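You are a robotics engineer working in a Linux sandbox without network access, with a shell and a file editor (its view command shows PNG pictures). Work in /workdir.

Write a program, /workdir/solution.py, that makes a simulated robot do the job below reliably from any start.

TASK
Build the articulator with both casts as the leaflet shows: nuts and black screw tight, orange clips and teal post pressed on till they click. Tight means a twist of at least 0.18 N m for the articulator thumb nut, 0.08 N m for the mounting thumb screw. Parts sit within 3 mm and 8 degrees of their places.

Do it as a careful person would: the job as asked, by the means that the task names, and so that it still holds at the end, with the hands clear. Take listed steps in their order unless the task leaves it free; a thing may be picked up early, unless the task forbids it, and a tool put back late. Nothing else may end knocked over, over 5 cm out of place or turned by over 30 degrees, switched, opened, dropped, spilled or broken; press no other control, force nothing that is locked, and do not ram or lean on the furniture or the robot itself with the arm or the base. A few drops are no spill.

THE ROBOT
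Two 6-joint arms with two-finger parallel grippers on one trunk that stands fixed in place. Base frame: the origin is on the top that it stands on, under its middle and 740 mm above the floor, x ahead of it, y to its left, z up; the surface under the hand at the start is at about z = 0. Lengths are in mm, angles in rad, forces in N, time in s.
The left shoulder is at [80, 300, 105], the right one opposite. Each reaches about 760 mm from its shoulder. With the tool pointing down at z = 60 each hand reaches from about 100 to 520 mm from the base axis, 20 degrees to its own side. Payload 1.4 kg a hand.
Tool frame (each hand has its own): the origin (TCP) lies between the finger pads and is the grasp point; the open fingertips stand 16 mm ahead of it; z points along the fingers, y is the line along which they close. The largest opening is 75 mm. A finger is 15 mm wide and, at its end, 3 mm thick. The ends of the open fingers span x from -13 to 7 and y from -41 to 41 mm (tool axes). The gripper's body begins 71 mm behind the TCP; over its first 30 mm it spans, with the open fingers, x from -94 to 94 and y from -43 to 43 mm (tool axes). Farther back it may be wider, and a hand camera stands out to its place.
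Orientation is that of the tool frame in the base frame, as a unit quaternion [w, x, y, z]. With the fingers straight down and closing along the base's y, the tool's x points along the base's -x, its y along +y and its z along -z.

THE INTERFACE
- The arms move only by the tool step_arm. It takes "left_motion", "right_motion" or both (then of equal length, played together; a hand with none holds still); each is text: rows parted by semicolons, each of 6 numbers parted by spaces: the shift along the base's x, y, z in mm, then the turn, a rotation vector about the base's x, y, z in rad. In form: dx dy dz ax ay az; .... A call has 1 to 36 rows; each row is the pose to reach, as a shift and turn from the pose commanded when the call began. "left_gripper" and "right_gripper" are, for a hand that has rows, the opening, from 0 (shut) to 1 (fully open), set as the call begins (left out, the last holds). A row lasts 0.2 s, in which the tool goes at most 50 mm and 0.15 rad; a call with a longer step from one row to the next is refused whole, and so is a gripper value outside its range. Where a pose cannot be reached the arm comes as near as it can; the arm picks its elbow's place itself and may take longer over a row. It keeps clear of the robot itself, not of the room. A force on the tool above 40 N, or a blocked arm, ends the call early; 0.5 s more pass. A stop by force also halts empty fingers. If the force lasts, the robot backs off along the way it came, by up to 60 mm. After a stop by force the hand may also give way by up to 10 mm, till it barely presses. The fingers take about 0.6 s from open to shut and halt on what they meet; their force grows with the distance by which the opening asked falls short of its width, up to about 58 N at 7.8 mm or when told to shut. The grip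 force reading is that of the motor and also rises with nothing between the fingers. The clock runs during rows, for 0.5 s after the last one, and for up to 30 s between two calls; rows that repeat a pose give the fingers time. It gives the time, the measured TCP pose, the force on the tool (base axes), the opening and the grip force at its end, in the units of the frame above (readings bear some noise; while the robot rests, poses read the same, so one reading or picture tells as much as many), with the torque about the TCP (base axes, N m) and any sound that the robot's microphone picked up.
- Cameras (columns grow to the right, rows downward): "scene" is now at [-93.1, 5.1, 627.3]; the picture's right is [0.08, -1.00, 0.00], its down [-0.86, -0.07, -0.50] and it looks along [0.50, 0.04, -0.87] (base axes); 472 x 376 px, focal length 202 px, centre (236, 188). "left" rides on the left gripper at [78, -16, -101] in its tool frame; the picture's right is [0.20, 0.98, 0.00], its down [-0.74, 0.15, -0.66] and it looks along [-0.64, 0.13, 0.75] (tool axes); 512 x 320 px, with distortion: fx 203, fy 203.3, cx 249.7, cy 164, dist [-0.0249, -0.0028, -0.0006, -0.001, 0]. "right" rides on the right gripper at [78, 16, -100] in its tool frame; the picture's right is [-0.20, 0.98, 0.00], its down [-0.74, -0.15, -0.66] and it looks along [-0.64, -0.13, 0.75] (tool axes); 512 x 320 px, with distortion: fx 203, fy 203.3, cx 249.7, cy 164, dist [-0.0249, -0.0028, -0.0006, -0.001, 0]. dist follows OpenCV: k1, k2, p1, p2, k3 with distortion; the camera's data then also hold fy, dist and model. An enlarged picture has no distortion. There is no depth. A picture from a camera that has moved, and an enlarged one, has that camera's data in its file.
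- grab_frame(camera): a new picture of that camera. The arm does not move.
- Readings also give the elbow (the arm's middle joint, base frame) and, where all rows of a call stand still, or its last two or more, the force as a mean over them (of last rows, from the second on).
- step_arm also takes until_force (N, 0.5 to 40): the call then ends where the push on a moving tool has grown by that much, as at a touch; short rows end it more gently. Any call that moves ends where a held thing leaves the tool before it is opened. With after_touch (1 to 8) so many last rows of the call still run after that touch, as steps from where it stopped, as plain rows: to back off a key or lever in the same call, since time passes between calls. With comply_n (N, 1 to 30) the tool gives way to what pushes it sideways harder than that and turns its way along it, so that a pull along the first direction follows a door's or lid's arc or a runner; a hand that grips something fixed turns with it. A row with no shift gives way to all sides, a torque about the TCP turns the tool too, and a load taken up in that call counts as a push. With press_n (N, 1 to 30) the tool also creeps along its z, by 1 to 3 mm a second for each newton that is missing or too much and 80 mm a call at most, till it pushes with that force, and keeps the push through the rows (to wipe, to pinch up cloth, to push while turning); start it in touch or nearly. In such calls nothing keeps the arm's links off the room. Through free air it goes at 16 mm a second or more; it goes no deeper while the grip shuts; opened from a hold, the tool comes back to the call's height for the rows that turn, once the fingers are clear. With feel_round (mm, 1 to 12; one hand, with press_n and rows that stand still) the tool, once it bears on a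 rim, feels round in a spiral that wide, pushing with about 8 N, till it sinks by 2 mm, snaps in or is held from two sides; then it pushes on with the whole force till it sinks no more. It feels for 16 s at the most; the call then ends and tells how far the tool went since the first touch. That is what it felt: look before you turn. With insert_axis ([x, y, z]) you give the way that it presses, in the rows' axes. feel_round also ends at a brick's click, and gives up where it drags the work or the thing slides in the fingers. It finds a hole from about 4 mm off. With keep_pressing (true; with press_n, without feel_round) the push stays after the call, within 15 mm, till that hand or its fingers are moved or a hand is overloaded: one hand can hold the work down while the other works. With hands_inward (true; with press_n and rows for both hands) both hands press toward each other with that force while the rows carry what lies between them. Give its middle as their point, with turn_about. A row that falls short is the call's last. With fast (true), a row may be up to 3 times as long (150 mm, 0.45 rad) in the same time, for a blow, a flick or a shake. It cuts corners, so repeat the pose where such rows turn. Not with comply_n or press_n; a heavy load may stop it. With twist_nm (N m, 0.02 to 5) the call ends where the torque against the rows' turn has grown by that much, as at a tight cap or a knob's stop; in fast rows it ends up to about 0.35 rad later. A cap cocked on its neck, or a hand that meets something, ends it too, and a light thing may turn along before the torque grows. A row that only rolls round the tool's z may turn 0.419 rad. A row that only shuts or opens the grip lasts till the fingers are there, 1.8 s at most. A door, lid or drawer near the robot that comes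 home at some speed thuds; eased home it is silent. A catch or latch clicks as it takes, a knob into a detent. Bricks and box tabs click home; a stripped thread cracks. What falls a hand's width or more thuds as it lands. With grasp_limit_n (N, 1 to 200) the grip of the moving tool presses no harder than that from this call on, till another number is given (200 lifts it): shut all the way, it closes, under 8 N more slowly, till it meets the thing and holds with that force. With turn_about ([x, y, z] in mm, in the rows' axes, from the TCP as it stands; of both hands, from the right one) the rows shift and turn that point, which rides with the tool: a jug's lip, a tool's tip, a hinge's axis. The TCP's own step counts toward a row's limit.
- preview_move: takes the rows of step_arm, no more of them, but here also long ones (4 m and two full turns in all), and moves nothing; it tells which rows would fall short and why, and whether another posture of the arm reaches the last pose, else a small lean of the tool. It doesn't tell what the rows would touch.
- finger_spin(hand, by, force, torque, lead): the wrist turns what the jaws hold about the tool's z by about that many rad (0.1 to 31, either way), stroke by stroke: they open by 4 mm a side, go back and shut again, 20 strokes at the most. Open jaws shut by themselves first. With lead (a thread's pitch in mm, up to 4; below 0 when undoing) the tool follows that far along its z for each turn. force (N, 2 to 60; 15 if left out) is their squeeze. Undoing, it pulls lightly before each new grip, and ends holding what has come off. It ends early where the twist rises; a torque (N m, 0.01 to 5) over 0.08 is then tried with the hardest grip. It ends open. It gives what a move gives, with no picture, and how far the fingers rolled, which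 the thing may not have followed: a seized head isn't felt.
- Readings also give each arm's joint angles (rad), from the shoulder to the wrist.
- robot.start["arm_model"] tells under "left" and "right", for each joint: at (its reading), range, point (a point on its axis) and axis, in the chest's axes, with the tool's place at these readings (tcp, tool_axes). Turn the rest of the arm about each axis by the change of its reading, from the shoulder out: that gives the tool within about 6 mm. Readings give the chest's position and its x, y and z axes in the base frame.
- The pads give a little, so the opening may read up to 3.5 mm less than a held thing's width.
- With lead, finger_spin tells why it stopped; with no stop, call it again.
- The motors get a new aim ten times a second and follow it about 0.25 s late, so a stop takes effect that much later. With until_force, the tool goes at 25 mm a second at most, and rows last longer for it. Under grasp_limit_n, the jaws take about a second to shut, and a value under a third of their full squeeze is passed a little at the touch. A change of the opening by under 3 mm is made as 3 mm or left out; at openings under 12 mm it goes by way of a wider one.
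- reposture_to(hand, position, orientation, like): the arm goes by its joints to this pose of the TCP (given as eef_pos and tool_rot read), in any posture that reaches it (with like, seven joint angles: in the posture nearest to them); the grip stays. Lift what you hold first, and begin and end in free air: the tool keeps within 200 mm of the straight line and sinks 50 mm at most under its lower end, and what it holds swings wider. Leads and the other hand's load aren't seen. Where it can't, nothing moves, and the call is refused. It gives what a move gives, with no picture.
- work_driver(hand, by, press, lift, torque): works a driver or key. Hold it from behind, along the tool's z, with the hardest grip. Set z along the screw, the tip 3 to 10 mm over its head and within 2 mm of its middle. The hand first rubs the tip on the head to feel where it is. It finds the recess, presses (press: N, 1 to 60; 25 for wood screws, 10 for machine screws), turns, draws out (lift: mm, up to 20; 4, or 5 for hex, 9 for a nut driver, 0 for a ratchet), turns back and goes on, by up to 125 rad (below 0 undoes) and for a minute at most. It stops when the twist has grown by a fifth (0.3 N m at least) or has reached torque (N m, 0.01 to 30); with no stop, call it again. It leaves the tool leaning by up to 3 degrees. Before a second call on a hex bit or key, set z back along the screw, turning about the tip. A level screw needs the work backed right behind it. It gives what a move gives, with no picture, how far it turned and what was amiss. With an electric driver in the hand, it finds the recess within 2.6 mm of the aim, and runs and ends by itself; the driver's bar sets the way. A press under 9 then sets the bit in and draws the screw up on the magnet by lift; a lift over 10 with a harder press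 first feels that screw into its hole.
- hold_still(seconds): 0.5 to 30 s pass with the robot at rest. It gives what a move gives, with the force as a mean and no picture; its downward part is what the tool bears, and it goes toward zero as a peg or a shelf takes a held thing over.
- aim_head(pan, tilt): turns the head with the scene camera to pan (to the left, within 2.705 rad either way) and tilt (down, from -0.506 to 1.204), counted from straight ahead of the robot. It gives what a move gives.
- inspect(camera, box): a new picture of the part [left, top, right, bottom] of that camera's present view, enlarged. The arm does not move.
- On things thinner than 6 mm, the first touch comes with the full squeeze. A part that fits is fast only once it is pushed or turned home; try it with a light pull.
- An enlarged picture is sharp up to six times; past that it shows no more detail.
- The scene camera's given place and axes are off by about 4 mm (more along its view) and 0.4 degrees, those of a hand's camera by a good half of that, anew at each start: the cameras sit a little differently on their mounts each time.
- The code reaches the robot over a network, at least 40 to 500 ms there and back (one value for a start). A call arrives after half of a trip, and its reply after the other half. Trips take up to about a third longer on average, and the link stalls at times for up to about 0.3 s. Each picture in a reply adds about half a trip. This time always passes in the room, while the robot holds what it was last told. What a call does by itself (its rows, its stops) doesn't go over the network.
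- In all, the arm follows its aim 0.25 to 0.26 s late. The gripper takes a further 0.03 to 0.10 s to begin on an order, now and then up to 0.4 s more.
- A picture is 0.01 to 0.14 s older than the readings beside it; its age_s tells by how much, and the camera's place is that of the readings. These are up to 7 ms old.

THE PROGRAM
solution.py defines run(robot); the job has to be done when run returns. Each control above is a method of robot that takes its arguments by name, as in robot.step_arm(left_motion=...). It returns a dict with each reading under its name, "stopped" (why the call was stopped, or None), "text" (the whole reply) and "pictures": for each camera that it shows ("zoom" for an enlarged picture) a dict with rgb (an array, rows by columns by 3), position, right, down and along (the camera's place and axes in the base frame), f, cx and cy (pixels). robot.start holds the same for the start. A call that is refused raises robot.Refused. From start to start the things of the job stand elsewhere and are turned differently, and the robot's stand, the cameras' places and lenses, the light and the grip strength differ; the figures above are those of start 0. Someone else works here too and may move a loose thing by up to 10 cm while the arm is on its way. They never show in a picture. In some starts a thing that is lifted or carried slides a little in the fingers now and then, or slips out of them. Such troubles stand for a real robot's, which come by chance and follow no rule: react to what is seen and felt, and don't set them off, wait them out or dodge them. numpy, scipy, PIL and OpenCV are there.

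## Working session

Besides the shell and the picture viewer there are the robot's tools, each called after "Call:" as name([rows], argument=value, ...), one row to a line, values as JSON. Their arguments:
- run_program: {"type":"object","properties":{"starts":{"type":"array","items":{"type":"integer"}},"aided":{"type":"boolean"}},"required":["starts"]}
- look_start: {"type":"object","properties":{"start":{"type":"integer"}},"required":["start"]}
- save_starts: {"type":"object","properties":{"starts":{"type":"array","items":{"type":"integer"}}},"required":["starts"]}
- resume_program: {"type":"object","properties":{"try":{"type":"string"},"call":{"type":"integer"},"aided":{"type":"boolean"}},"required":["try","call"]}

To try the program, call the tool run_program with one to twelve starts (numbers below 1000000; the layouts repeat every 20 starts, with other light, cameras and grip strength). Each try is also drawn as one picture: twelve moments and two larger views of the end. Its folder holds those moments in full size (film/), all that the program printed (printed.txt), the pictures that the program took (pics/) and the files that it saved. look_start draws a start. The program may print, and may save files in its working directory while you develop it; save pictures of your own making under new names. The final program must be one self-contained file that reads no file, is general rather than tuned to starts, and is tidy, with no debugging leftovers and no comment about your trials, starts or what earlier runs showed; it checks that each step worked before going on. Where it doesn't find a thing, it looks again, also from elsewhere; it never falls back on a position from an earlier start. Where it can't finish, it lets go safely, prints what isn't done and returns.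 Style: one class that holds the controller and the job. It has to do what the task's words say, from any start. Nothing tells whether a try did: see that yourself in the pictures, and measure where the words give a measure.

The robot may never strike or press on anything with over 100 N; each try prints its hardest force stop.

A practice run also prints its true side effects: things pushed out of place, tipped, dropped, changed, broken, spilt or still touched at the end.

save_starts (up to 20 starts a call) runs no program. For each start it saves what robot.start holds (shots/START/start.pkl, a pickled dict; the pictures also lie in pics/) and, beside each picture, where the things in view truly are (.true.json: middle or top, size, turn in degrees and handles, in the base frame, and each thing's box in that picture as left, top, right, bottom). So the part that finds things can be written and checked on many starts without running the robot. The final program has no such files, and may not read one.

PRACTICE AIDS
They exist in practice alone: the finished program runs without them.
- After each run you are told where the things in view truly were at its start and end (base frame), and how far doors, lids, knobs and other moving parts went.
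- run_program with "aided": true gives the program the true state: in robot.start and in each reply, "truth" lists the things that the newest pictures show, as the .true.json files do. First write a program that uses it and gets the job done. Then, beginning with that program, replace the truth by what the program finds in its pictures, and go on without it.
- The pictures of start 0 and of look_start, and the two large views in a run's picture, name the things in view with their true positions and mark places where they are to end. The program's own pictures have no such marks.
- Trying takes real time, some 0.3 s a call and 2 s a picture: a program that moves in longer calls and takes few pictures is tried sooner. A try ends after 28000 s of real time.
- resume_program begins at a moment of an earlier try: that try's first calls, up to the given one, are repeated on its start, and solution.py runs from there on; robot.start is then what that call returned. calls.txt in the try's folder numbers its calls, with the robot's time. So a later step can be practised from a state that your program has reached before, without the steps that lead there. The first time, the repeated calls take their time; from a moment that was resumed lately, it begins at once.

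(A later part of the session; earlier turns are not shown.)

```bash
cd /workdir && wc -l src/*.py && cat src/geo.py
```

```text
   717 src/act.py
    17 src/dbg.py
     4 src/end.py
   344 src/geo.py
   114 src/kit.py
   568 src/see.py
   115 src/wrap.py
    76 src/x_drop.py
    25 src/x_hold.py
    32 src/x_nut.py
    41 src/x_p.py
    16 src/x_s.py
    28 src/x_spin.py
    16 src/x_t.py
  2113 total
"""Builds the dental articulator with both casts, in the order of its leaflet.

Every thing is modelled as a few convex solids. One Kalman filter holds the poses of all things together
with the errors of both arms and of the cameras, and is corrected by fitting the models' outlines to the
edges in each picture. Lengths are in mm and angles in rad, unless a name or comment says degrees.
"""
from itertools import product
from types import SimpleNamespace as Record

import cv2
import numpy as np
from scipy.ndimage import uniform_filter

DEG = np.pi / 180


# ---------------------------------------------------------------------------------------------- poses

def turn(vector):
    return cv2.Rodrigues(np.array(vector, float))[0]


def rotvec(rotation):
    return cv2.Rodrigues(np.ascontiguousarray(rotation[:3, :3]))[0].ravel()


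def pose(shift=(0, 0, 0), rotation=np.eye(3)):
    result = np.eye(4)
    result[:3, :3], result[:3, 3] = rotation, shift
    return result


def twist(six):
    return pose(six[:3], turn(six[3:]))


def flat(x, y, z, yaw=0.0):
    return twist([x, y, z, 0, 0, yaw])


def up(height):
    return pose((0, 0, height))


def inverse(frame):
    return pose(-frame[:3, :3].T @ frame[:3, 3], frame[:3, :3].T)


def apply(frame, points):
    return np.asarray(points) @ frame[:3, :3].T + frame[:3, 3]


def skew(v):
    return np.array([[0, -v[2], v[1]], [v[2], 0, -v[0]], [-v[1], v[0], 0]])


def cross(a, b):
    return a[..., [1, 2, 0]] * b[..., [2, 0, 1]] - a[..., [2, 0, 1]] * b[..., [1, 2, 0]]


def adjoint(frame):
    """Carries a twist (shift, turn) from a frame's own axes into those of its parent."""
    result = np.zeros((6, 6))
    result[:3, :3] = result[3:, 3:] = frame[:3, :3]
    result[:3, 3:] = skew(frame[:3, 3]) @ frame[:3, :3]
    return result


def norm(a):
    return np.linalg.norm(a, axis=-1)


def unit(a):
    return a / (norm(a)[..., None] + 1e-12)


def heading(frame):
    return np.arctan2(frame[1, 0], frame[0, 0])


def lean(frame):
    return np.arccos(np.clip(frame[2, 2], -1, 1))


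def all_round(count, spins):
    """Rotations that point z in so many directions spread evenly over the sphere, each with some spins about z."""
    return np.array([turn([0, 0, 2.4 * k]) @ turn([0, np.arccos(height), 0]) @ turn([0, 0, spin])
                     for k, height in enumerate(np.linspace(1, -1, count)) for spin in spins])


def pointing_down(yaw, tilt):
    """Tool orientation with the fingers down, tilted toward the direction yaw, closing across it."""
    return turn([0, 0, yaw]) @ turn([0, -tilt, 0]) @ np.diag([-1.0, 1.0, -1.0])


# ---------------------------------------------------------------------------------------------- solids

def circle(radius, centre=(0, 0), corners=40):
    angles = (np.arange(corners) + 0.5) * 2 * np.pi / corners
    return centre + radius * np.c_[np.cos(angles), np.sin(angles)]


def mirrored(*half):
    return np.array(list(half) + [(x, -y) for x, y in half[::-1] if y], float)


def box(length, width, centre=(0, 0)):
    return mirrored((length / 2, width / 2), (-length / 2, width / 2)) + centre


def inset(polygon, depth):
    side = unit(np.roll(polygon, -1, 0) - polygon)
    after = np.c_[side[:, 1], -side[:, 0]]
    before = np.roll(after, 1, 0)
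    return polygon - depth * (after + before) / (1 + (after * before).sum(1))[:, None]


def rounded(polygon, radius):
    core = inset(polygon, radius)
    side = np.roll(core, -1, 0) - core
    after = np.arctan2(-side[:, 0], side[:, 1])
    before = np.roll(after, 1)
    angles = before[:, None] + np.linspace(0, 1, 4) * ((after - before) % (2 * np.pi))[:, None]
    return (core[:, None] + radius * np.dstack([np.cos(angles), np.sin(angles)])).reshape(-1, 2)


def loft(rings, frame=np.eye(4), seen=True, joined=None):
    """A convex solid through rings (polygon, height). It hides what is behind it; its outline is looked
    for in pictures if seen, apart from the rim of a joined end (0: bottom, 1: top)."""
    grid = apply(frame, [np.c_[polygon, np.full(len(polygon), z)] for polygon, z in rings])
    levels, corners = grid.shape[:2]
    following = np.roll(grid, -1, 1)
    walls = cross(following[1:] - grid[:-1], grid[1:] - following[:-1]).reshape(-1, 3)
    normals = unit(np.vstack([walls, -frame[:3, 2], frame[:3, 2]]))
    vertices = grid.reshape(-1, 3)
    vertex = np.arange(levels * corners).reshape(levels, corners)
    wall, cap = vertex[:-1], len(walls)
    edges = np.vstack([
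        np.c_[vertex.ravel(), np.roll(vertex, -1, 1).ravel(),
              np.r_[np.full(corners, cap), wall.ravel()], np.r_[wall.ravel(), np.full(corners, cap + 1)]],
        np.c_[wall.ravel(), vertex[1:].ravel(), wall.ravel(), np.roll(wall, 1, 1).ravel()]])
    along = [np.linspace(vertices[a], vertices[b], 1 + int(norm(vertices[a] - vertices[b]) / 5), False)
             for a, b in edges[:, :2]]
    points = np.vstack(along)
    points = points[np.unique(np.round(points / 2.5), axis=0, return_index=True)[1]]
    if joined is not None:
        edges = edges[(edges[:, 2:] != cap + joined).all(1)]
    return Record(vertices=vertices, normals=normals, offsets=(vertices @ normals.T).max(0), edges=edges,
                  points=points, solid=True, seen=seen)


def prism(polygon, bottom, top, lower_bevel=0.0, upper_bevel=0.0, **options):
    rings = [(inset(polygon, lower_bevel), bottom)] if lower_bevel else []
    rings += [(polygon, bottom + lower_bevel), (polygon, top - upper_bevel)]
    rings += [(inset(polygon, upper_bevel), top)] if upper_bevel else []
    return loft(rings, **options)


def peg(centre, radius, bottom, shoulder, top, tip_radius):
    profile = [(radius, bottom), (radius, shoulder), (tip_radius, top)]
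    return loft([(circle(r, centre, 20), z) for r, z in profile], joined=0)


def mark(polygon, height):
    """An outline, such as the rim of a hole, on the underside if height is 0 and else on an upward face."""
    index = np.arange(len(polygon))
    return Record(vertices=np.c_[polygon, np.full(len(polygon), height)], offsets=np.array([height]),
                  normals=np.array([[0, 0, 1.0 if height else -1.0]]), points=np.zeros((0, 3)),
                  edges=np.c_[index, np.roll(index, -1), 0 * index, 0 * index], solid=False, seen=True)


def shape(*solids):
    """A body of solids. The first is its main one, whose middle counts as the body's."""
    points, main = np.vstack([solid.points for solid in solids]), solids[0].vertices
    middle = (main.min(0) + main.max(0)) / 2
    return Record(solids=solids, points=points, low=points.min(0), high=points.max(0), middle=middle,
                  size=np.ptp(main, axis=0), radius=norm(points - middle).max())


def depth_outside(body, points):
    """How far the nearest of some points, given in the body's frame, lies outside it; 50 at most."""
    near = points[((points > body.low - 25) & (points < body.high + 25)).all(1)]
    if not len(near):
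        return 50.0
    return min((near @ s.normals.T - s.offsets).max(1).min() for s in body.solids if s.solid)


def gap(first, first_pose, second, second_pose):
    relative = inverse(first_pose) @ second_pose
    middle = apply(relative, (second.low + second.high) / 2)
    if norm(middle - np.clip(middle, first.low, first.high)) > norm(second.high - second.low) / 2 + 25:
        return 50.0
    return min(depth_outside(first, apply(relative, second.points)),
               depth_outside(second, apply(inverse(relative), first.points)))


def gripper_shape(opening, camera):
    """Fingers, sliders, body and camera of a hand, in its tool frame."""
    sections = [(-52.0, 5.7, -65.2, 3.6, 23.8, 19.6), (-12.8, 5.2, -29.9, 0.7, 7.6, 2.5),
                (14.0, 4.9, -7.0, 0.0, 2.85, 3.25)]
    solids = []
    for side in (1, -1):
        rings = []
        for z, front, back, inner, front_outer, back_outer in sections:
            ring = np.array([(front, inner), (front, front_outer), (back, back_outer), (back, inner)])
            rings.append((((ring + [0, opening / 2]) * [1, side])[::side], z))
        solids += [loft(rings[:2], seen=False), loft(rings[1:], joined=0),
                   prism(box(78, 32, (-32, side * (opening / 2 + 13))), -76, -52, seen=False)]
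    return shape(*solids, prism(box(104, 90, (-43, 0)), -135, -66, seen=False),
                 prism(box(30, 30), -30, -2, frame=camera, seen=False))


def link_shape(length, radius):
    return shape(prism(circle(radius, corners=8), -radius / 2, length + radius / 2, seen=False))


# ---------------------------------------------------------------------------------------------- pictures

def project(view, points):
    """Pixels of points that are given in the camera's frame."""
    depth = np.maximum(points[..., 2], 1e-3)
    x, y = points[..., 0] / depth, points[..., 1] / depth
    if view.distortion is not None:
        k1, k2, p1, p2 = view.distortion[:4]
        r = np.minimum(x * x + y * y, 3.0)
        radial = 1 + k1 * r + k2 * r * r
        x, y = (x * radial + 2 * p1 * x * y + p2 * (r + 2 * x * x),
                y * radial + 2 * p2 * x * y + p1 * (r + 2 * y * y))
    return np.stack([x, y], -1) * view.focal + view.centre


def in_view(view, points, pixels):
    return ((points[..., 2] > 20) & (norm(points[..., :2]) < 1.7 * points[..., 2])
            & (pixels > 3).all(-1) & (pixels < view.size - 4).all(-1))


def sample(image, pixels):
    listed = pixels.reshape(-1, 2).astype(np.float32)
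    padded = np.vstack([listed, np.zeros((1000 - len(listed) % 1000, 2), np.float32)]).reshape(-1, 1000, 2)
    values = cv2.remap(image, padded, None, cv2.INTER_LINEAR, borderMode=cv2.BORDER_REPLICATE)
    return values.reshape((-1,) + image.shape[2:])[:len(listed)].reshape(pixels.shape[:-1] + image.shape[2:])


def make_view(picture, camera):
    rgb = np.asarray(picture["rgb"], np.float32)
    return Record(camera=camera, rgb=rgb, size=np.array(rgb.shape[1::-1]), distortion=picture.get("dist"),
                  focal=np.array([picture["f"], picture.get("fy", picture["f"])]),
                  centre=np.array([picture["cx"], picture["cy"]]) - 0.5,
                  image=cv2.GaussianBlur(22 * np.sqrt(rgb + 10), (0, 0), 0.6), gradients={}, hits={})


def camera_pose(picture):
    u, _, vt = np.linalg.svd(np.c_[picture["right"], picture["down"], picture["along"]])
    return pose(picture["position"], u @ vt)


def hidden(points, bodies):
    """Which points (camera frame) lie behind one of the bodies, each a shape and its pose there."""
    result = np.zeros(len(points), bool)
    reach = norm(points)
    for body, frame in bodies:
        middle = apply(frame, (body.low + body.high) / 2)
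        near = norm(cross(points, middle)) < reach * norm(body.high - body.low) / 2
        back = inverse(frame)
        for solid in body.solids:
            index = np.flatnonzero(near & ~result)
            if not solid.solid or not len(index):
                continue
            rate = points[index] @ back[:3, :3].T @ solid.normals.T
            crossing = (solid.offsets - 0.05 - solid.normals @ back[:3, 3]) / np.where(rate, rate, 1e-9)
            enters = np.where(rate < 0, crossing, 0).max(1)
            leaves = np.where(rate >= 0, crossing, 1).min(1)
            result[index[(enters > 0) & (enters < leaves) & (enters < 0.999)]] = True
    return result


def outline(view, body, frame, spacing):
    """Points (camera frame) along a body's outline, with the outward normal of each in the picture."""
    eye = inverse(frame)[:3, 3]
    rows = [np.zeros((0, 9))]
    for solid in body.solids:
        if not solid.seen:
            continue
        facing = (solid.normals @ eye > solid.offsets)[solid.edges[:, 2:]]
        edges = solid.edges[facing[:, 0] != facing[:, 1] if solid.solid else facing[:, 0]]
        vertices = apply(frame, solid.vertices)
        a, b = vertices[edges[:, 0]], vertices[edges[:, 1]]
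        apparent = norm(cross(unit(a + b), b - a)) / np.maximum(np.maximum(a[:, 2], b[:, 2]), 60)
        ends = np.r_[0, np.cumsum(apparent * view.focal[0] / spacing)]
        places = np.arange(0.5, ends[-1])
        k = np.searchsorted(ends, places) - 1
        points = a[k] + ((places - ends[k]) / np.diff(ends)[k])[:, None] * (b - a)[k]
        rows.append(np.c_[points, unit(b - a)[k], unit(points - vertices.mean(0))])
    points, along, outward = np.split(np.vstack(rows), 3, 1)
    pixels = project(view, points)
    normals = unit(project(view, points + 0.01 * along) - pixels)[:, ::-1] * [1, -1]
    normals *= np.where(((project(view, points + 0.01 * outward) - pixels) * normals).sum(1) < 0, -1, 1)[:, None]
    keep = in_view(view, points, pixels)
    return points[keep], normals[keep]


def find_edges(view, pixels, normals, reach):
    """Offset along its normal from each pixel to the likeliest edge within its reach, and its strength."""
    span = np.ceil(reach.max()) + 1.5
    steps = np.arange(-span, span + 0.1, 0.5)
    line = pixels[:, None] + steps[:, None] * normals[:, None]
    beside = 1.2 * normals[:, None, ::-1] * [1, -1]
    colours = sample(view.image, np.stack([line - beside, line, line + beside])).mean(0)
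    strength, steps = norm(colours[:, 4:] - colours[:, :-4]), steps[3:-3]
    left, middle, right = strength[:, :-2], strength[:, 1:-1], strength[:, 2:]
    distance = np.abs(steps) / reach[:, None]
    merit = np.sqrt(middle) * np.exp(-0.8 * distance ** 2) * (middle >= left) * (middle > right) * (distance <= 1)
    best = np.arange(len(pixels)), merit.argmax(1)
    bend = np.minimum(left[best] - 2 * middle[best] + right[best], -1e-6)
    offsets = steps[best[1]] + np.clip(0.25 * (left[best] - right[best]) / bend, -0.25, 0.25)
    return offsets, middle[best] * (merit[best] > 0)


def edge_score(view, pixels, normals, blur):
    """From 0 to 1: how well outlines (last two axes of pixels) lie on edges that run the same way."""
    if blur not in view.gradients:
        smooth = cv2.GaussianBlur(view.image, (0, 0), blur)
        gx, gy = (cv2.Sobel(smooth, cv2.CV_32F, *order) * blur / 8 for order in ((1, 0), (0, 1)))
        view.gradients[blur] = np.dstack([(gx * gx).sum(2), (gx * gy).sum(2), (gy * gy).sum(2)])
    weights = np.c_[normals[:, 0] ** 2, 2 * normals[:, 0] * normals[:, 1], normals[:, 1] ** 2]
    strength = np.sqrt(np.maximum((sample(view.gradients[blur], pixels) * weights).sum(-1), 0))
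    inside = (pixels > 0).all(-1) & (pixels < view.size).all(-1)
    return np.where(inside, strength / (strength + 10), 0.25).mean(-1)


def support(hits, things, unseen=0.0):
    """The share of some things' outlines that a fit found on edges."""
    flags = np.concatenate([hits.get(thing.name, []) for thing in things])
    return flags.mean() if len(flags) >= 14 else unseen


def blueness(rgb):
    return np.log(rgb[..., 2] + 12) - np.log(rgb[..., 0] + 12)


def tints(rgb, reference):
    """Colours as red against green, blue against green and lightness, all relative to a reference."""
    ratio = np.log(rgb + 12) - np.log(reference + 12)
    return np.stack([ratio[..., 0] - ratio[..., 1], ratio[..., 2] - ratio[..., 1], ratio.mean(-1)], -1)
```

```bash
cd /workdir && cat src/kit.py && cat dev/make.py && cat src/end.py
```

```text
# ---------------------------------------------------------------------------------------------- the kit

def kind(name, *solids, **facts):
    """A kind of part. Its frame is at its foot; x points to the articulator's back when it is built in.

    symmetry  how many turns about z look alike; 0 for a round part
    rest      height of its foot over the mat where it lies ready
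    rough     how far its true outline may lie from the model's
    colour    middle and spread of its tint, relative to the mat's
    grips     (direction in degrees, x, y, width) of each way to take it; direction None means any
    tips      height of the fingertips over its foot when it is held
    squeeze   grip force in N
    tilt      the best tilt of the hand, in degrees
    entry     how far over its seat it first meets what guides it
    span      distance from its axis of the features that must meet
    proud     how far over its place it stays until it is screwed down or pressed on
    torque    the twist in N m to tighten it with, well over what it needs
    clicks    whether it is pressed on
    on_arm    whether it goes onto or through the upper arm, which has some play
    """
    usual = dict(symmetry=1, rest=0.0, rough=0.1, squeeze=30, tilt=15, span=0.0, proud=0.0,
                 torque=0.0, clicks=False, on_arm=False)
    return Record(name=name, shape=shape(*solids), **{**usual, **facts})


BOTH = (1, -1)
CAST = mirrored((25, 20), (20, 27), (8, 29.5), (-19, 22), (-29, 0))
TEETH = mirrored((17, 26), (0, 24), (-14, 17), (-23, 5))
KEY = mirrored((9.5, 12), (-9.5, 4.7))
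CAST_GRIPS = [(0, 8, 0, 59), (180, 8, 0, 59), (90, -2, 0, 54), (-90, -2, 0, 54),
              (60, -1, -8, 58), (-120, -1, -8, 58), (-60, -1, 8, 58), (120, -1, 8, 58)]
GREY = ((0.15, -0.11, 0.25), (0.08, 0.07, 0.48))
WOOD = ((0.35, -0.39, 0.1), (0.06, 0.08, 0.4))
WHITE = ((0.19, -0.17, 0.45), (0.08, 0.07, 0.42))

MAT = kind("mat", prism(rounded(box(239.9, 959.6), 3), -5, 0, 0, 2.1), symmetry=2, rough=0.5,
           colour=((0, 0, -0.1), (0.08, 0.07, 0.35)))
BASE = kind(
    "base", prism(rounded(mirrored((95.8, 77.8), (51.7, 77.8), (-81.8, 23.9)), 7.7), 0, 13.9, 2.5, 0.8),
    *(peg((74, 60 * s), 4, 13.9, 103.8, 105, 2.8) for s in BOTH),
    *(peg((0, 18 * s), 3.05, 13.9, 16.2, 21, 1.5) for s in BOTH), peg((-62, 0), 4.1, 13.9, 14.4, 21, 2.5),
    colour=((0.13, -0.1, -0.4), (0.07, 0.07, 0.28)), rough=0.15)
HOLDER = kind("holder", prism(box(75.6, 31.3), 0, 21.4), symmetry=2, rough=0.4,
              colour=((0.05, -0.05, -0.8), (0.09, 0.09, 0.48)))
SLEEVE = kind(
    "sleeve", prism(circle(9.56), 0, 62, 0.67, 0.67), mark(circle(4.43), 62), mark(circle(4.43), 0),
    symmetry=0, colour=GREY, grips=[(None, 0, 0, 19)], tips=36, entry=91)
BRIDGE = kind(
    "bridge", prism(rounded(box(150, 24), 5.7), 0, 12, 0.55, 0.55),
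    *(mark(circle(4.47, (60 * s, 0)), z) for s in BOTH for z in (0, 12)),
    *(loft([(box(8.1, 6.1, (20 * s, 7.5 * t)), 12), (box(8.1, 6.1, (20 * s, 7.5 * t)), 33),
            (box(5.7, 2.2, (20 * s, 8.3 * t)), 36)], joined=0) for s in BOTH for t in BOTH),
    symmetry=2, colour=GREY, grips=[(d, x, 0, 24) for d in (0, 180) for x in (0, 10, -10)],
    tips=1.5, squeeze=45, entry=29, span=60)
NUT = kind(
    "thumb nut", prism(circle(13.8), 5.1, 15, 0.1, 1.1), prism(circle(9.2), 0, 5.1, 0.3, joined=1),
    mark(circle(4.3), 15), mark(circle(4.3), 0),
    symmetry=0, rough=0.2, colour=((0.31, -0.64, -0.2), (0.13, 0.22, 0.45)),
    grips=[(None, 0, 0, 27.6)], tips=3, entry=9.5, proud=7.5, torque=0.3)
LOWER_PLATE = kind(
    "lower plate", prism(circle(27.95, corners=60), 0, 10, 0.1, 1),
    *(mark(circle(3.32, (0, 18 * s)), 10) for s in BOTH), prism(KEY, 10, 15, 0, 1.3, seen=False),
    mark(inset(KEY, 1.3), 15), colour=((-0.32, 0.33, -0.1), (0.16, 0.14, 0.35)),
    grips=[(None, 0, 0, 56)], tips=1.5, entry=7, span=18)
TABLE = kind(
    "pin table", prism(circle(16), 0, 13.9, 0.9, 0.8), mark(circle(5.2), 0),
    symmetry=0, rough=0.2, colour=WHITE, grips=[(None, 0, 0, 32)], tips=2, entry=7)
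LOWER_CAST = kind(
    "lower cast", prism(CAST, 0, 16.1, 0.9, 0.8), prism(TEETH, 16.1, 28, seen=False),
    colour=((0.25, -0.52, 0.15), (0.09, 0.14, 0.42)), grips=CAST_GRIPS, tips=3, entry=5, span=12)
WAX = kind(
    "wax bite", prism(rounded(mirrored((16.8, 28.5), (-3, 27.2), (-17.6, 19.9), (-25.3, 8.1)), 4.3), 0, 9, 0.7),
    rough=0.25, colour=((0.88, 0.38, 0), (0.35, 0.22, 0.5)), tips=1.5, squeeze=6, entry=5, span=20,
    grips=[(0, 8, 0, 56), (180, 8, 0, 56), (90, -4, 0, 42), (-90, -4, 0, 42)])
UPPER_CAST = kind(
    "upper cast", prism(CAST, 12.3, 28.2, 0.4, 0.7), prism(TEETH, 0, 12.3, seen=False),
    prism(KEY, 28.2, 33, 0, 1.3, seen=False), colour=WHITE, grips=CAST_GRIPS, tips=13, entry=5, span=20)
UPPER_PLATE = kind(
    "upper plate", prism(circle(27.97, corners=60), 0, 12.4, 0.15, 1.5), mark(circle(6.3), 12.4),
    mark(mirrored((-13, 6.2), (-25.4, 0)), 12.4), colour=((-0.55, -0.53, -0.17), (0.27, 0.17, 0.35)),
    grips=[(None, 0, 0, 56)], tips=2, entry=5, span=12)
ARM = kind(
    "upper arm", prism(rounded(box(155, 30.5, (1.5, 0)), 3.9), 0, 8, 0.45, 0.45),
    prism(circle(3.35, corners=20), -30.1, 30.1, 0.5, 0.5, frame=twist([74.6, 0, 4, 90 * DEG, 0, 0])),
    peg((40, 0), 3.5, 8, 13.5, 15.7, 2.2),
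    *(mark(rim, z) for rim in (circle(4.8), circle(5.3, (-62, 0))) for z in (0, 8)),
    rest=7, rough=0.15, colour=GREY, grips=[(0, 4, 0, 30.5), (180, 4, 0, 30.5)],
    tips=1, squeeze=50, entry=20, span=74)
CLIP = kind(
    "clip", prism(rounded(box(27.9, 15.05), 2.9), 0, 13.1, 0.75, 0.75), mark(box(22.5, 9.5), 0),
    symmetry=2, colour=((0.62, -0.8, -0.1), (0.17, 0.32, 0.48)), grips=[(0, 0, 0, 15), (180, 0, 0, 15)],
    tips=2.5, squeeze=200, tilt=10, entry=6.5, span=10, proud=1.3, clicks=True)
POST = kind(
    "post", prism(circle(7.44), 0, 28, 0.35, 2.1), mark(circle(4.7), 0),
    symmetry=0, colour=((-0.72, -0.13, -0.35), (0.32, 0.13, 0.45)), grips=[(None, 0, 0, 15)],
    tips=10, squeeze=200, tilt=10, entry=7.5, proud=0.7, clicks=True, on_arm=True)
PIN = kind(
    "incisal pin", prism(circle(7.45), 77.9, 96, 1.7, 1.7), prism(circle(3.5, corners=20), 0, 77.9, 1, joined=1),
    symmetry=0, colour=((1.05, -0.28, -0.35), (0.32, 0.22, 0.45)), grips=[(None, 0, 0, 15)],
    tips=79, entry=75, on_arm=True)
SCREW = kind(
    "thumb screw", prism(circle(13.2), 14.4, 26, 0.9, 0.9), prism(circle(3, corners=20), 0, 14.4, 1, joined=1),
    symmetry=0, rest=10.5, rough=0.2, colour=((0.17, -0.15, -0.8), (0.08, 0.07, 0.42)),
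    grips=[(None, 0, 0, 26.4)], tips=18, entry=6, proud=6, torque=0.2, on_arm=True)

# The leaflet's order: each part with its place on the base as x, y, z and a turn in degrees.
LEAFLET = [
    (SLEEVE, 74, -60, 14, 0), (SLEEVE, 74, 60, 14, 0), (BRIDGE, 74, 0, 76, 90),
    (NUT, 74, 60, 88, 0), (NUT, 74, -60, 88, 0), (LOWER_PLATE, 0, 0, 14, 0), (TABLE, -62, 0, 14, 0),
    (LOWER_CAST, -2, 0, 24, 0), (WAX, -0.5, 0, 48.2, 0), (UPPER_CAST, -2, 0, 53.4, 0), (UPPER_PLATE, 0, 0, 81.4, 0),
    (ARM, 0, 0, 94, 0), (CLIP, 74, -20, 105.2, 0), (CLIP, 74, 20, 105.2, 0),
    (POST, 40, 0, 102, 0), (PIN, -62, 0, 26.5, 0), (SCREW, 0, 0, 90.5, 0)]
import os,sys,pickle,zlib,base64,argparse,re
a=argparse.ArgumentParser(); a.add_argument('--snap'); a.add_argument('--stop',type=int,default=99); a.add_argument('-v',type=int,default=0); a.add_argument('--ov',type=int,default=0); a.add_argument('--log',type=int,default=0); a.add_argument('--exp'); a.add_argument('--final',action='store_true'); a=a.parse_args()
R=lambda n:open(f'/workdir/src/{n}.py').read()
src=''.join(map(R,('geo','kit','see','act')))
if a.final: src+=R('end')
else:
    z=lambda o:base64.b64encode(zlib.compress(pickle.dumps(o))).decode(); snap=start=None
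    if a.snap:
        run,tag=a.snap.split(':'); import glob; d=glob.glob(f'/workdir/runs/{run}*')[0]; s=pickle.load(open(f'{d}/snap_{tag}.pkl','rb')); snap=z(s); print(d,'call',s['n'])
        st=pickle.load(open(f'/workdir/shots/{d.split("start")[-1]}/start.pkl' if not os.path.exists(d+'/start.pkl') else d+'/start.pkl','rb'))
        for p in st['pictures'].values(): p.pop('rgb',0)
        start=z(st)
    src+=R('dbg')+R('wrap')+f'\nEXPERIMENT=None\nVERBOSE={a.v}\nOVERLAY={a.ov}\nLOG={a.log}\nSTOP={a.stop}\nSNAP={snap!r}\nSTART={start!r}\n'
    if a.exp: src+=R(a.exp)+'\nEXPERIMENT=experiment\n'
open('/workdir/solution.py','w').write(src); compile(src,'s','exec')


def run(robot):
    Builder(robot).build()
```

```bash
cd /workdir && sed -n 1,300p src/see.py
```

```text
# ---------------------------------------------------------------------------------------------- the robot

JOINTS = [0, 1, 3, 4, 5, 6]                                    # the real ones among the seven that are read
LINK_WEIGHTS = 9.81e-3 * np.array([0, 1.47, 0.98, 0.47, 0.4, 0.7])     # N m for each mm of lever
SAG = DEG * np.array([0, 0.055, 0.12, 0.5, 1.0, 0])           # bending behind the encoders, for each N m
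PLAY = DEG * np.array([0.12, 0.07, 0.07, 0.12, 0.12, 0.12])   # what a joint's reading is off by, anew each move
STICKING = np.array([7, 11, 10, 12, 10, 8]) / 1000            # a joint's way back that undoes its friction
STIFFNESS = np.array([80, 80, 80, 10, 10, 10])                 # of the joints, in N m for each rad
LINKS = [link_shape(60, 50), link_shape(264, 42), link_shape(252, 38), link_shape(110, 45)]
WIDEST = 75.0
MAT_TOP = 8.0


def arm_links(points):
    """Column, upper arm, forearm and wrist as shapes with their poses, from the points of the joints."""
    ends = [(points[0] - [0, 0, 30], points[0]), points[1:3], points[2:4], points[[3, 5]]]
    turns = [cross(np.array([0, 0, 1.0]), unit(b - a)) for a, b in ends]
    return [(link, pose(a, turn(unit(axis) * np.arctan2(norm(axis), unit(b - a)[2]))))
            for link, (a, b), axis in zip(LINKS, ends, turns)]


class Builder:
    """The controller and the job."""

    def __init__(self, robot):
        self.robot = robot
        self.random = np.random.default_rng(0)
        self.state, self.spread = np.zeros(0), np.zeros((0, 0))
        self.hands = [self.new_hand(side) for side in ("left", "right")]
        self.head = self.new_frame("scene", None, np.eye(4), [4, 4, 8], [0.4] * 3)
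        self.mat, self.base, self.holder = (self.new_thing(k, k.name) for k in (MAT, BASE, HOLDER))
        self.parts = [self.new_thing(step[0], f"{step[0].name} ({n + 1})") for n, step in enumerate(LEAFLET)]
        for part, (_, x, y, z, degrees) in zip(self.parts, LEAFLET):
            part.place, part.proud = flat(x, y, z, degrees * DEG), part.kind.proud
        self.upper_arm = next(part for part in self.parts if part.kind is ARM)
        self.things = [self.mat, self.base, self.holder] + self.parts
        self.mat_colours, self.stands = {}, []
        self.done, self.clicked = 0, False
        self.read(robot.start)

    # ------------------------------------------------------------------ what is known, and how well

    def new_slot(self, deviations, values=0.0):
        first = len(self.state)
        self.state = np.r_[self.state, values + np.zeros(6)]
        self.spread = np.pad(self.spread, (0, 6))
        self.spread[first:, first:] = np.diag(np.square(deviations))
        return slice(first, first + 6)

    def new_frame(self, name, parent, anchor, shift=(0, 0, 0), degrees=(0, 0, 0)):
        slot = self.new_slot(np.r_[shift, DEG * np.array(degrees)])
        return Record(name=name, parent=parent, anchor=anchor, slot=slot)

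    def new_thing(self, its_kind, name):
        thing = self.new_frame(name, None, None)
        thing.kind, thing.known = its_kind, False
        return thing

    def new_hand(self, side):
        start = self.robot.start
        model = start["arm_model"][side]
        points = np.array(model["point"])[JOINTS]
        u, _, vt = np.linalg.svd(np.transpose(model["tool_axes"]))
        low, high = np.array(model["range"])[JOINTS].T
        hand = Record(
            name=side, zero=np.array(model["at"])[JOINTS], low=low + 0.04, high=high - 0.04,
            points=points - points[0], axes=unit(np.array(model["axis"])[JOINTS]),
            tool=pose(model["tcp"] - points[0], u @ vt), held=None, grip=None, shapes={}, lag=np.zeros(6),
            foot=self.new_frame("foot", None, pose(points[0] + start["chest position"]), [5] * 3, [1.2] * 3),
            offset=self.new_slot([3 * DEG] * 6), sag=self.new_slot(0.5 * SAG, SAG), play=self.new_slot(PLAY))
        hand.joints = hand.aim = np.array(start[side + "_joint angles"])[JOINTS]
        read_pose = hand.foot.anchor @ self.kinematics(hand, hand.joints)[0]
        mount = inverse(read_pose) @ camera_pose(start["pictures"][side])
        hand.camera = self.new_frame(side, hand, mount, [2.5] * 3, [0.4] * 3)
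        return hand

    def forget(self, slot, deviations):
        self.state[slot] = self.spread[slot] = self.spread[:, slot] = 0
        self.spread[slot, slot] = np.diag(np.square(deviations))

    def loosen(self, frame, shift, degrees, axes=np.eye(4)):
        """Allows for a frame having moved by about so much, along and about axes given in the frame."""
        carry = adjoint(axes) * np.r_[shift, DEG * np.array(degrees)]
        self.spread[frame.slot, frame.slot] += carry @ carry.T

    def assume(self, thing, where, shift, degrees):
        thing.parent, thing.anchor, thing.known = None, where, True
        self.forget(thing.slot, np.r_[shift, DEG * np.array(degrees)])

    def attach(self, thing, parent):
        """From now on the thing rides with the parent (None: with nothing), where it is now."""
        (where, its_rates), (parent_pose, parent_rates) = self.locate(thing), self.locate(parent)
        change = np.eye(len(self.state))
        change[thing.slot] = adjoint(inverse(where)) @ (its_rates - parent_rates)
        self.spread = change @ self.spread @ change.T
        self.state[thing.slot] = 0
        thing.parent, thing.anchor = parent, inverse(parent_pose) @ where

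    def expect(self, thing, relative, shift, degrees):
        """Takes in that a thing lies at about this pose in its parent's frame."""
        miss = inverse(thing.anchor @ twist(self.state[thing.slot])) @ relative
        noise = np.diag(np.square(np.r_[shift, DEG * np.array(degrees)]))
        gain = self.spread[:, thing.slot] @ np.linalg.inv(self.spread[thing.slot, thing.slot] + noise)
        self.state += gain @ np.r_[miss[:3, 3], rotvec(miss)]
        self.spread -= gain @ self.spread[thing.slot]

    @staticmethod
    def kinematics(hand, joints):
        """The tool's pose and the joints' points and axes for a perfect arm, in its foot's frame."""
        frame, points, axes = np.eye(4), [], []
        for point, axis, angle in zip(hand.points, hand.axes, joints - hand.zero):
            points.append(apply(frame, point))
            axes.append(frame[:3, :3] @ axis)
            rotation = turn(axis * angle)
            frame = frame @ pose(point - rotation @ point, rotation)
        return frame @ hand.tool, np.array(points), np.array(axes)

    def posture(self, hand, joints):
        """The true arm at these readings: tool pose, joint points, joint screws and gravity's torques."""
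        tool, points, axes = self.kinematics(hand, joints)
        centres = np.vstack([points[0], (points[1:4] + points[2:5]) / 2, points[5], apply(tool, [-44, 0, -85])])
        levers = np.array([LINK_WEIGHTS[j:] @ (centres[j:] - points[j]) for j in range(6)])
        torques = (cross(levers, np.array([0, 0, -1.0])) * axes).sum(1)
        bent = joints + self.state[hand.offset] + self.state[hand.sag] * torques
        tool, points, axes = self.kinematics(hand, bent)
        foot = hand.foot.anchor @ twist(self.state[hand.foot.slot])
        points, axes = apply(foot, points), axes @ foot[:3, :3].T
        return foot @ tool, points, np.c_[cross(points, axes), axes].T, torques

    def joints(self, hand):
        return hand.joints + self.state[hand.play]

    def locate(self, frame):
        """The pose of a frame or a hand's tool, and the twist (base axes) that each state entry gives it."""
        if frame is None:
            return np.eye(4), np.zeros((6, len(self.state)))
        if frame in self.hands:
            where, _, screws, torques = self.posture(frame, self.joints(frame))
            rates = self.locate(frame.foot)[1]
            rates[:, frame.offset] = rates[:, frame.play] = screws
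            rates[:, frame.sag] = screws * torques
            return where, rates
        where, rates = self.locate(frame.parent)
        where = where @ frame.anchor @ twist(self.state[frame.slot])
        rates[:, frame.slot] += adjoint(where)
        return where, rates

    def where(self, frame):
        if frame is None:
            return np.eye(4)
        if frame in self.hands:
            return self.posture(frame, self.joints(frame))[0]
        return self.where(frame.parent) @ frame.anchor @ twist(self.state[frame.slot])

    def relative(self, frame, to):
        """As locate, but in another frame's axes."""
        (where, rates), (other, other_rates) = self.locate(frame), self.locate(to)
        return inverse(other) @ where, adjoint(inverse(other)) @ (rates - other_rates)

    def read(self, reply):
        for hand in self.hands:
            joints = np.array(reply[hand.name + "_joint angles"])[JOINTS]
            if (joints != hand.joints).any():
                self.forget(hand.play, PLAY)
                self.spread[hand.offset, hand.offset] += np.diag(np.abs(joints - hand.joints)) * (0.04 * DEG) ** 2
            hand.joints, hand.force, hand.torque = joints, reply[hand.name + "_wrist_force"], reply[hand.name + "_ft_torque"]
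            hand.width = reply[hand.name + "_gripper_width"]
            hand.body = self.gripper(hand, hand.width)

    @staticmethod
    def gripper(hand, opening):
        opening = round(float(np.clip(opening, 0.5, WIDEST + 1)), 1)
        if opening not in hand.shapes:
            hand.shapes[opening] = gripper_shape(opening, hand.camera.anchor)
        return hand.shapes[opening]

    def call(self, control, **arguments):
        reply = getattr(self.robot, control)(**arguments)
        if "left_joint angles" in reply:
            self.read(reply)
        self.clicked |= any(sound in str(reply.get("heard")) for sound in ("snap", "click"))
        return reply

    # ------------------------------------------------------------------ fitting the models to a picture

    def shown(self):
        return [t for t in self.things if t.known and (t.parent is not self.base or self.base.known)]

    def family(self, thing):
        return [thing] + [t for t in self.things if t.parent is thing]

    def bodies(self, view, without=()):
        """All that may hide something in this view, as shapes with their poses in the camera's frame."""
        found = [(t.kind.shape, self.where(t)) for t in self.shown() if t is not self.mat and t not in without]
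        for hand in self.hands:
            found += [(hand.body, self.where(hand))] + arm_links(self.posture(hand, self.joints(hand))[1])
        back = inverse(self.where(view.camera))
        return [(body, back @ where) for body, where in found]

    def outlines(self, view, things, spacing=4, fingers=False):
        """The visible outline of each thing, and if asked of the empty fingers before a hand's camera."""
        wanted = [(t, t.kind.shape, t.kind.rough) for t in things]
        hand = view.camera.parent
        if fingers and hand and not hand.held and hand.width > 25:
            wanted.append((hand, hand.body, 0.25))
        found = []
        for frame, body, rough in wanted:
            where, rates = self.relative(frame, view.camera)
            points, normals = outline(view, body, where, spacing)
            found.append(Record(frame=frame, points=points, normals=normals, rates=rates, rough=rough))
        visible = ~hidden(np.vstack([line.points for line in found]), self.bodies(view))
        for line in found:
            keep, visible = np.split(visible, [len(line.points)])
            line.points, line.normals = line.points[keep], line.normals[keep]
        return [line for line in found if len(line.points) > 3]

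    def climb(self, sights, tries, finest=0.3):
        """Searches six standard normal values for those that put some outlines best on edges, to so many pixels.
        Each sight has a view, points and normals in it, and the twists that the six values give the points.
        Returns the values and their score."""
        def pixels(sight):
            six = draws @ sight.twists.T
            return project(sight.view, sight.points + six[:, None, :3] + cross(six[:, None, 3:], sight.points))

        draws = self.random.normal(size=(tries, 6))
        draws[0] = 0
        extent = np.median([np.median(norm(moved - moved[0])) for moved in map(pixels, sights)])
        step = 0.4
        while True:
            blur = 4 if extent * step > 7 else 2 if extent * step > 2.5 else 1
            scores = np.average([edge_score(s.view, pixels(s), s.normals, blur) for s in sights], 0,
                                [len(s.points) for s in sights]) - 0.001 * (draws ** 2).sum(1)
            best = np.argsort(-scores)[:tries // 30]
            if extent * step < finest:
                return draws[best[0]], scores[best[0]]
            draws = np.vstack([draws[best], np.repeat(draws[best], 29, 0)
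                               + step * self.random.normal(size=(29 * len(best), 6))])
            step *= 0.55

    def snap(self, view, things, rates, tries=600):
        """Searches the twists that the state's doubt allows for the one that puts the things' outlines best
        on edges, and moves the state there. Rates tells what twist the state gives them. Returns the score."""
        lines = self.outlines(view, things)
        if not lines:
            return 0.0
        every = 1 + sum(len(line.points) for line in lines) // 220
        values, vectors = np.linalg.eigh(rates @ self.spread @ rates.T)
        scale = np.sqrt(np.maximum(values, 1e-12))
        sight = Record(view=view, points=np.vstack([line.points for line in lines])[::every], twists=vectors * scale,
                       normals=np.vstack([line.normals for line in lines])[::every])
        draw, score = self.climb([sight], tries)
        self.state += self.spread @ rates.T @ vectors @ (draw / scale)
        return score

    def measure(self, view, things, share, origin):
        """Each outline's offsets to the edges found near it, as linear equations in the state less origin.

        Three more unknowns for each outline take up what lighting and blur do to all its points alike."""
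        lines = self.outlines(view, things, fingers=self.mat in things)
        for line in lines:
            points, pixels = line.points, project(view, line.points)
            slopes = np.stack([((project(view, points + 0.01 * axis) - pixels) * line.normals).sum(1)
                               for axis in np.eye(3)], 1) / 0.01
            rows = np.c_[slopes, cross(points, slopes)]
            line.noise = np.hypot(0.3, line.rough * norm(slopes))
            doubt = np.sqrt(np.abs(((rows @ (line.rates @ self.spread @ line.rates.T)) * rows).sum(1)))
            line.reach = 1.2 + 2.5 * line.noise + share * np.minimum(2.5 * doubt, 4 + view.focal[0] / 100)
            line.offsets, strength = find_edges(view, pixels, line.normals, line.reach)
            line.valid = strength > 9
            line.target = line.offsets + rows @ (line.rates @ (self.state - origin))
            line.rows = np.c_[rows, line.noise[:, None] * np.c_[np.full(len(rows), 0.5), 0.35 * line.normals]]
            line.misses = line.offsets
        return lines

    def fit(self, view, things, origin):
        """One Kalman step from the state origin, begun at the present state. Returns, for each thing's name,
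        which points of its outline then lie on edges."""
        size = len(self.state)
        for share in (1, 0.5, 0.2, 0):
            lines = self.measure(view, things, share, origin)
            for _ in range(4):
                information, pull, solved = np.zeros((size, size)), np.zeros(size), []
                for line in lines:
                    weights = line.valid / line.noise ** 2 / (1 + len(line.noise) / 60)
                    weights = weights / (1 + (line.misses / (0.35 * line.reach)) ** 2) ** 2
                    normal = (line.rows.T * weights) @ np.c_[line.rows, line.target]
                    extra = np.linalg.solve(normal[6:, 6:9] + np.eye(3), normal[6:])
                    reduced = normal[:6] - normal[:6, 6:9] @ extra
                    information += line.rates.T @ reduced[:, :6] @ line.rates
                    pull += line.rates.T @ reduced[:, 9]
                    solved.append(extra)
                posterior = np.linalg.solve(np.eye(size) + self.spread @ information, self.spread)
                self.state = origin + posterior @ pull
                for line, extra in zip(lines, solved):
                    six = line.rates @ (self.state - origin)
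                    line.misses = line.target - line.rows @ np.r_[six, extra[:, 9] - extra[:, :6] @ six]
        self.spread = (posterior + posterior.T) / 2
        return {line.frame.name: line.valid & (np.abs(line.misses) < 2.2 * line.noise) for line in lines}
```

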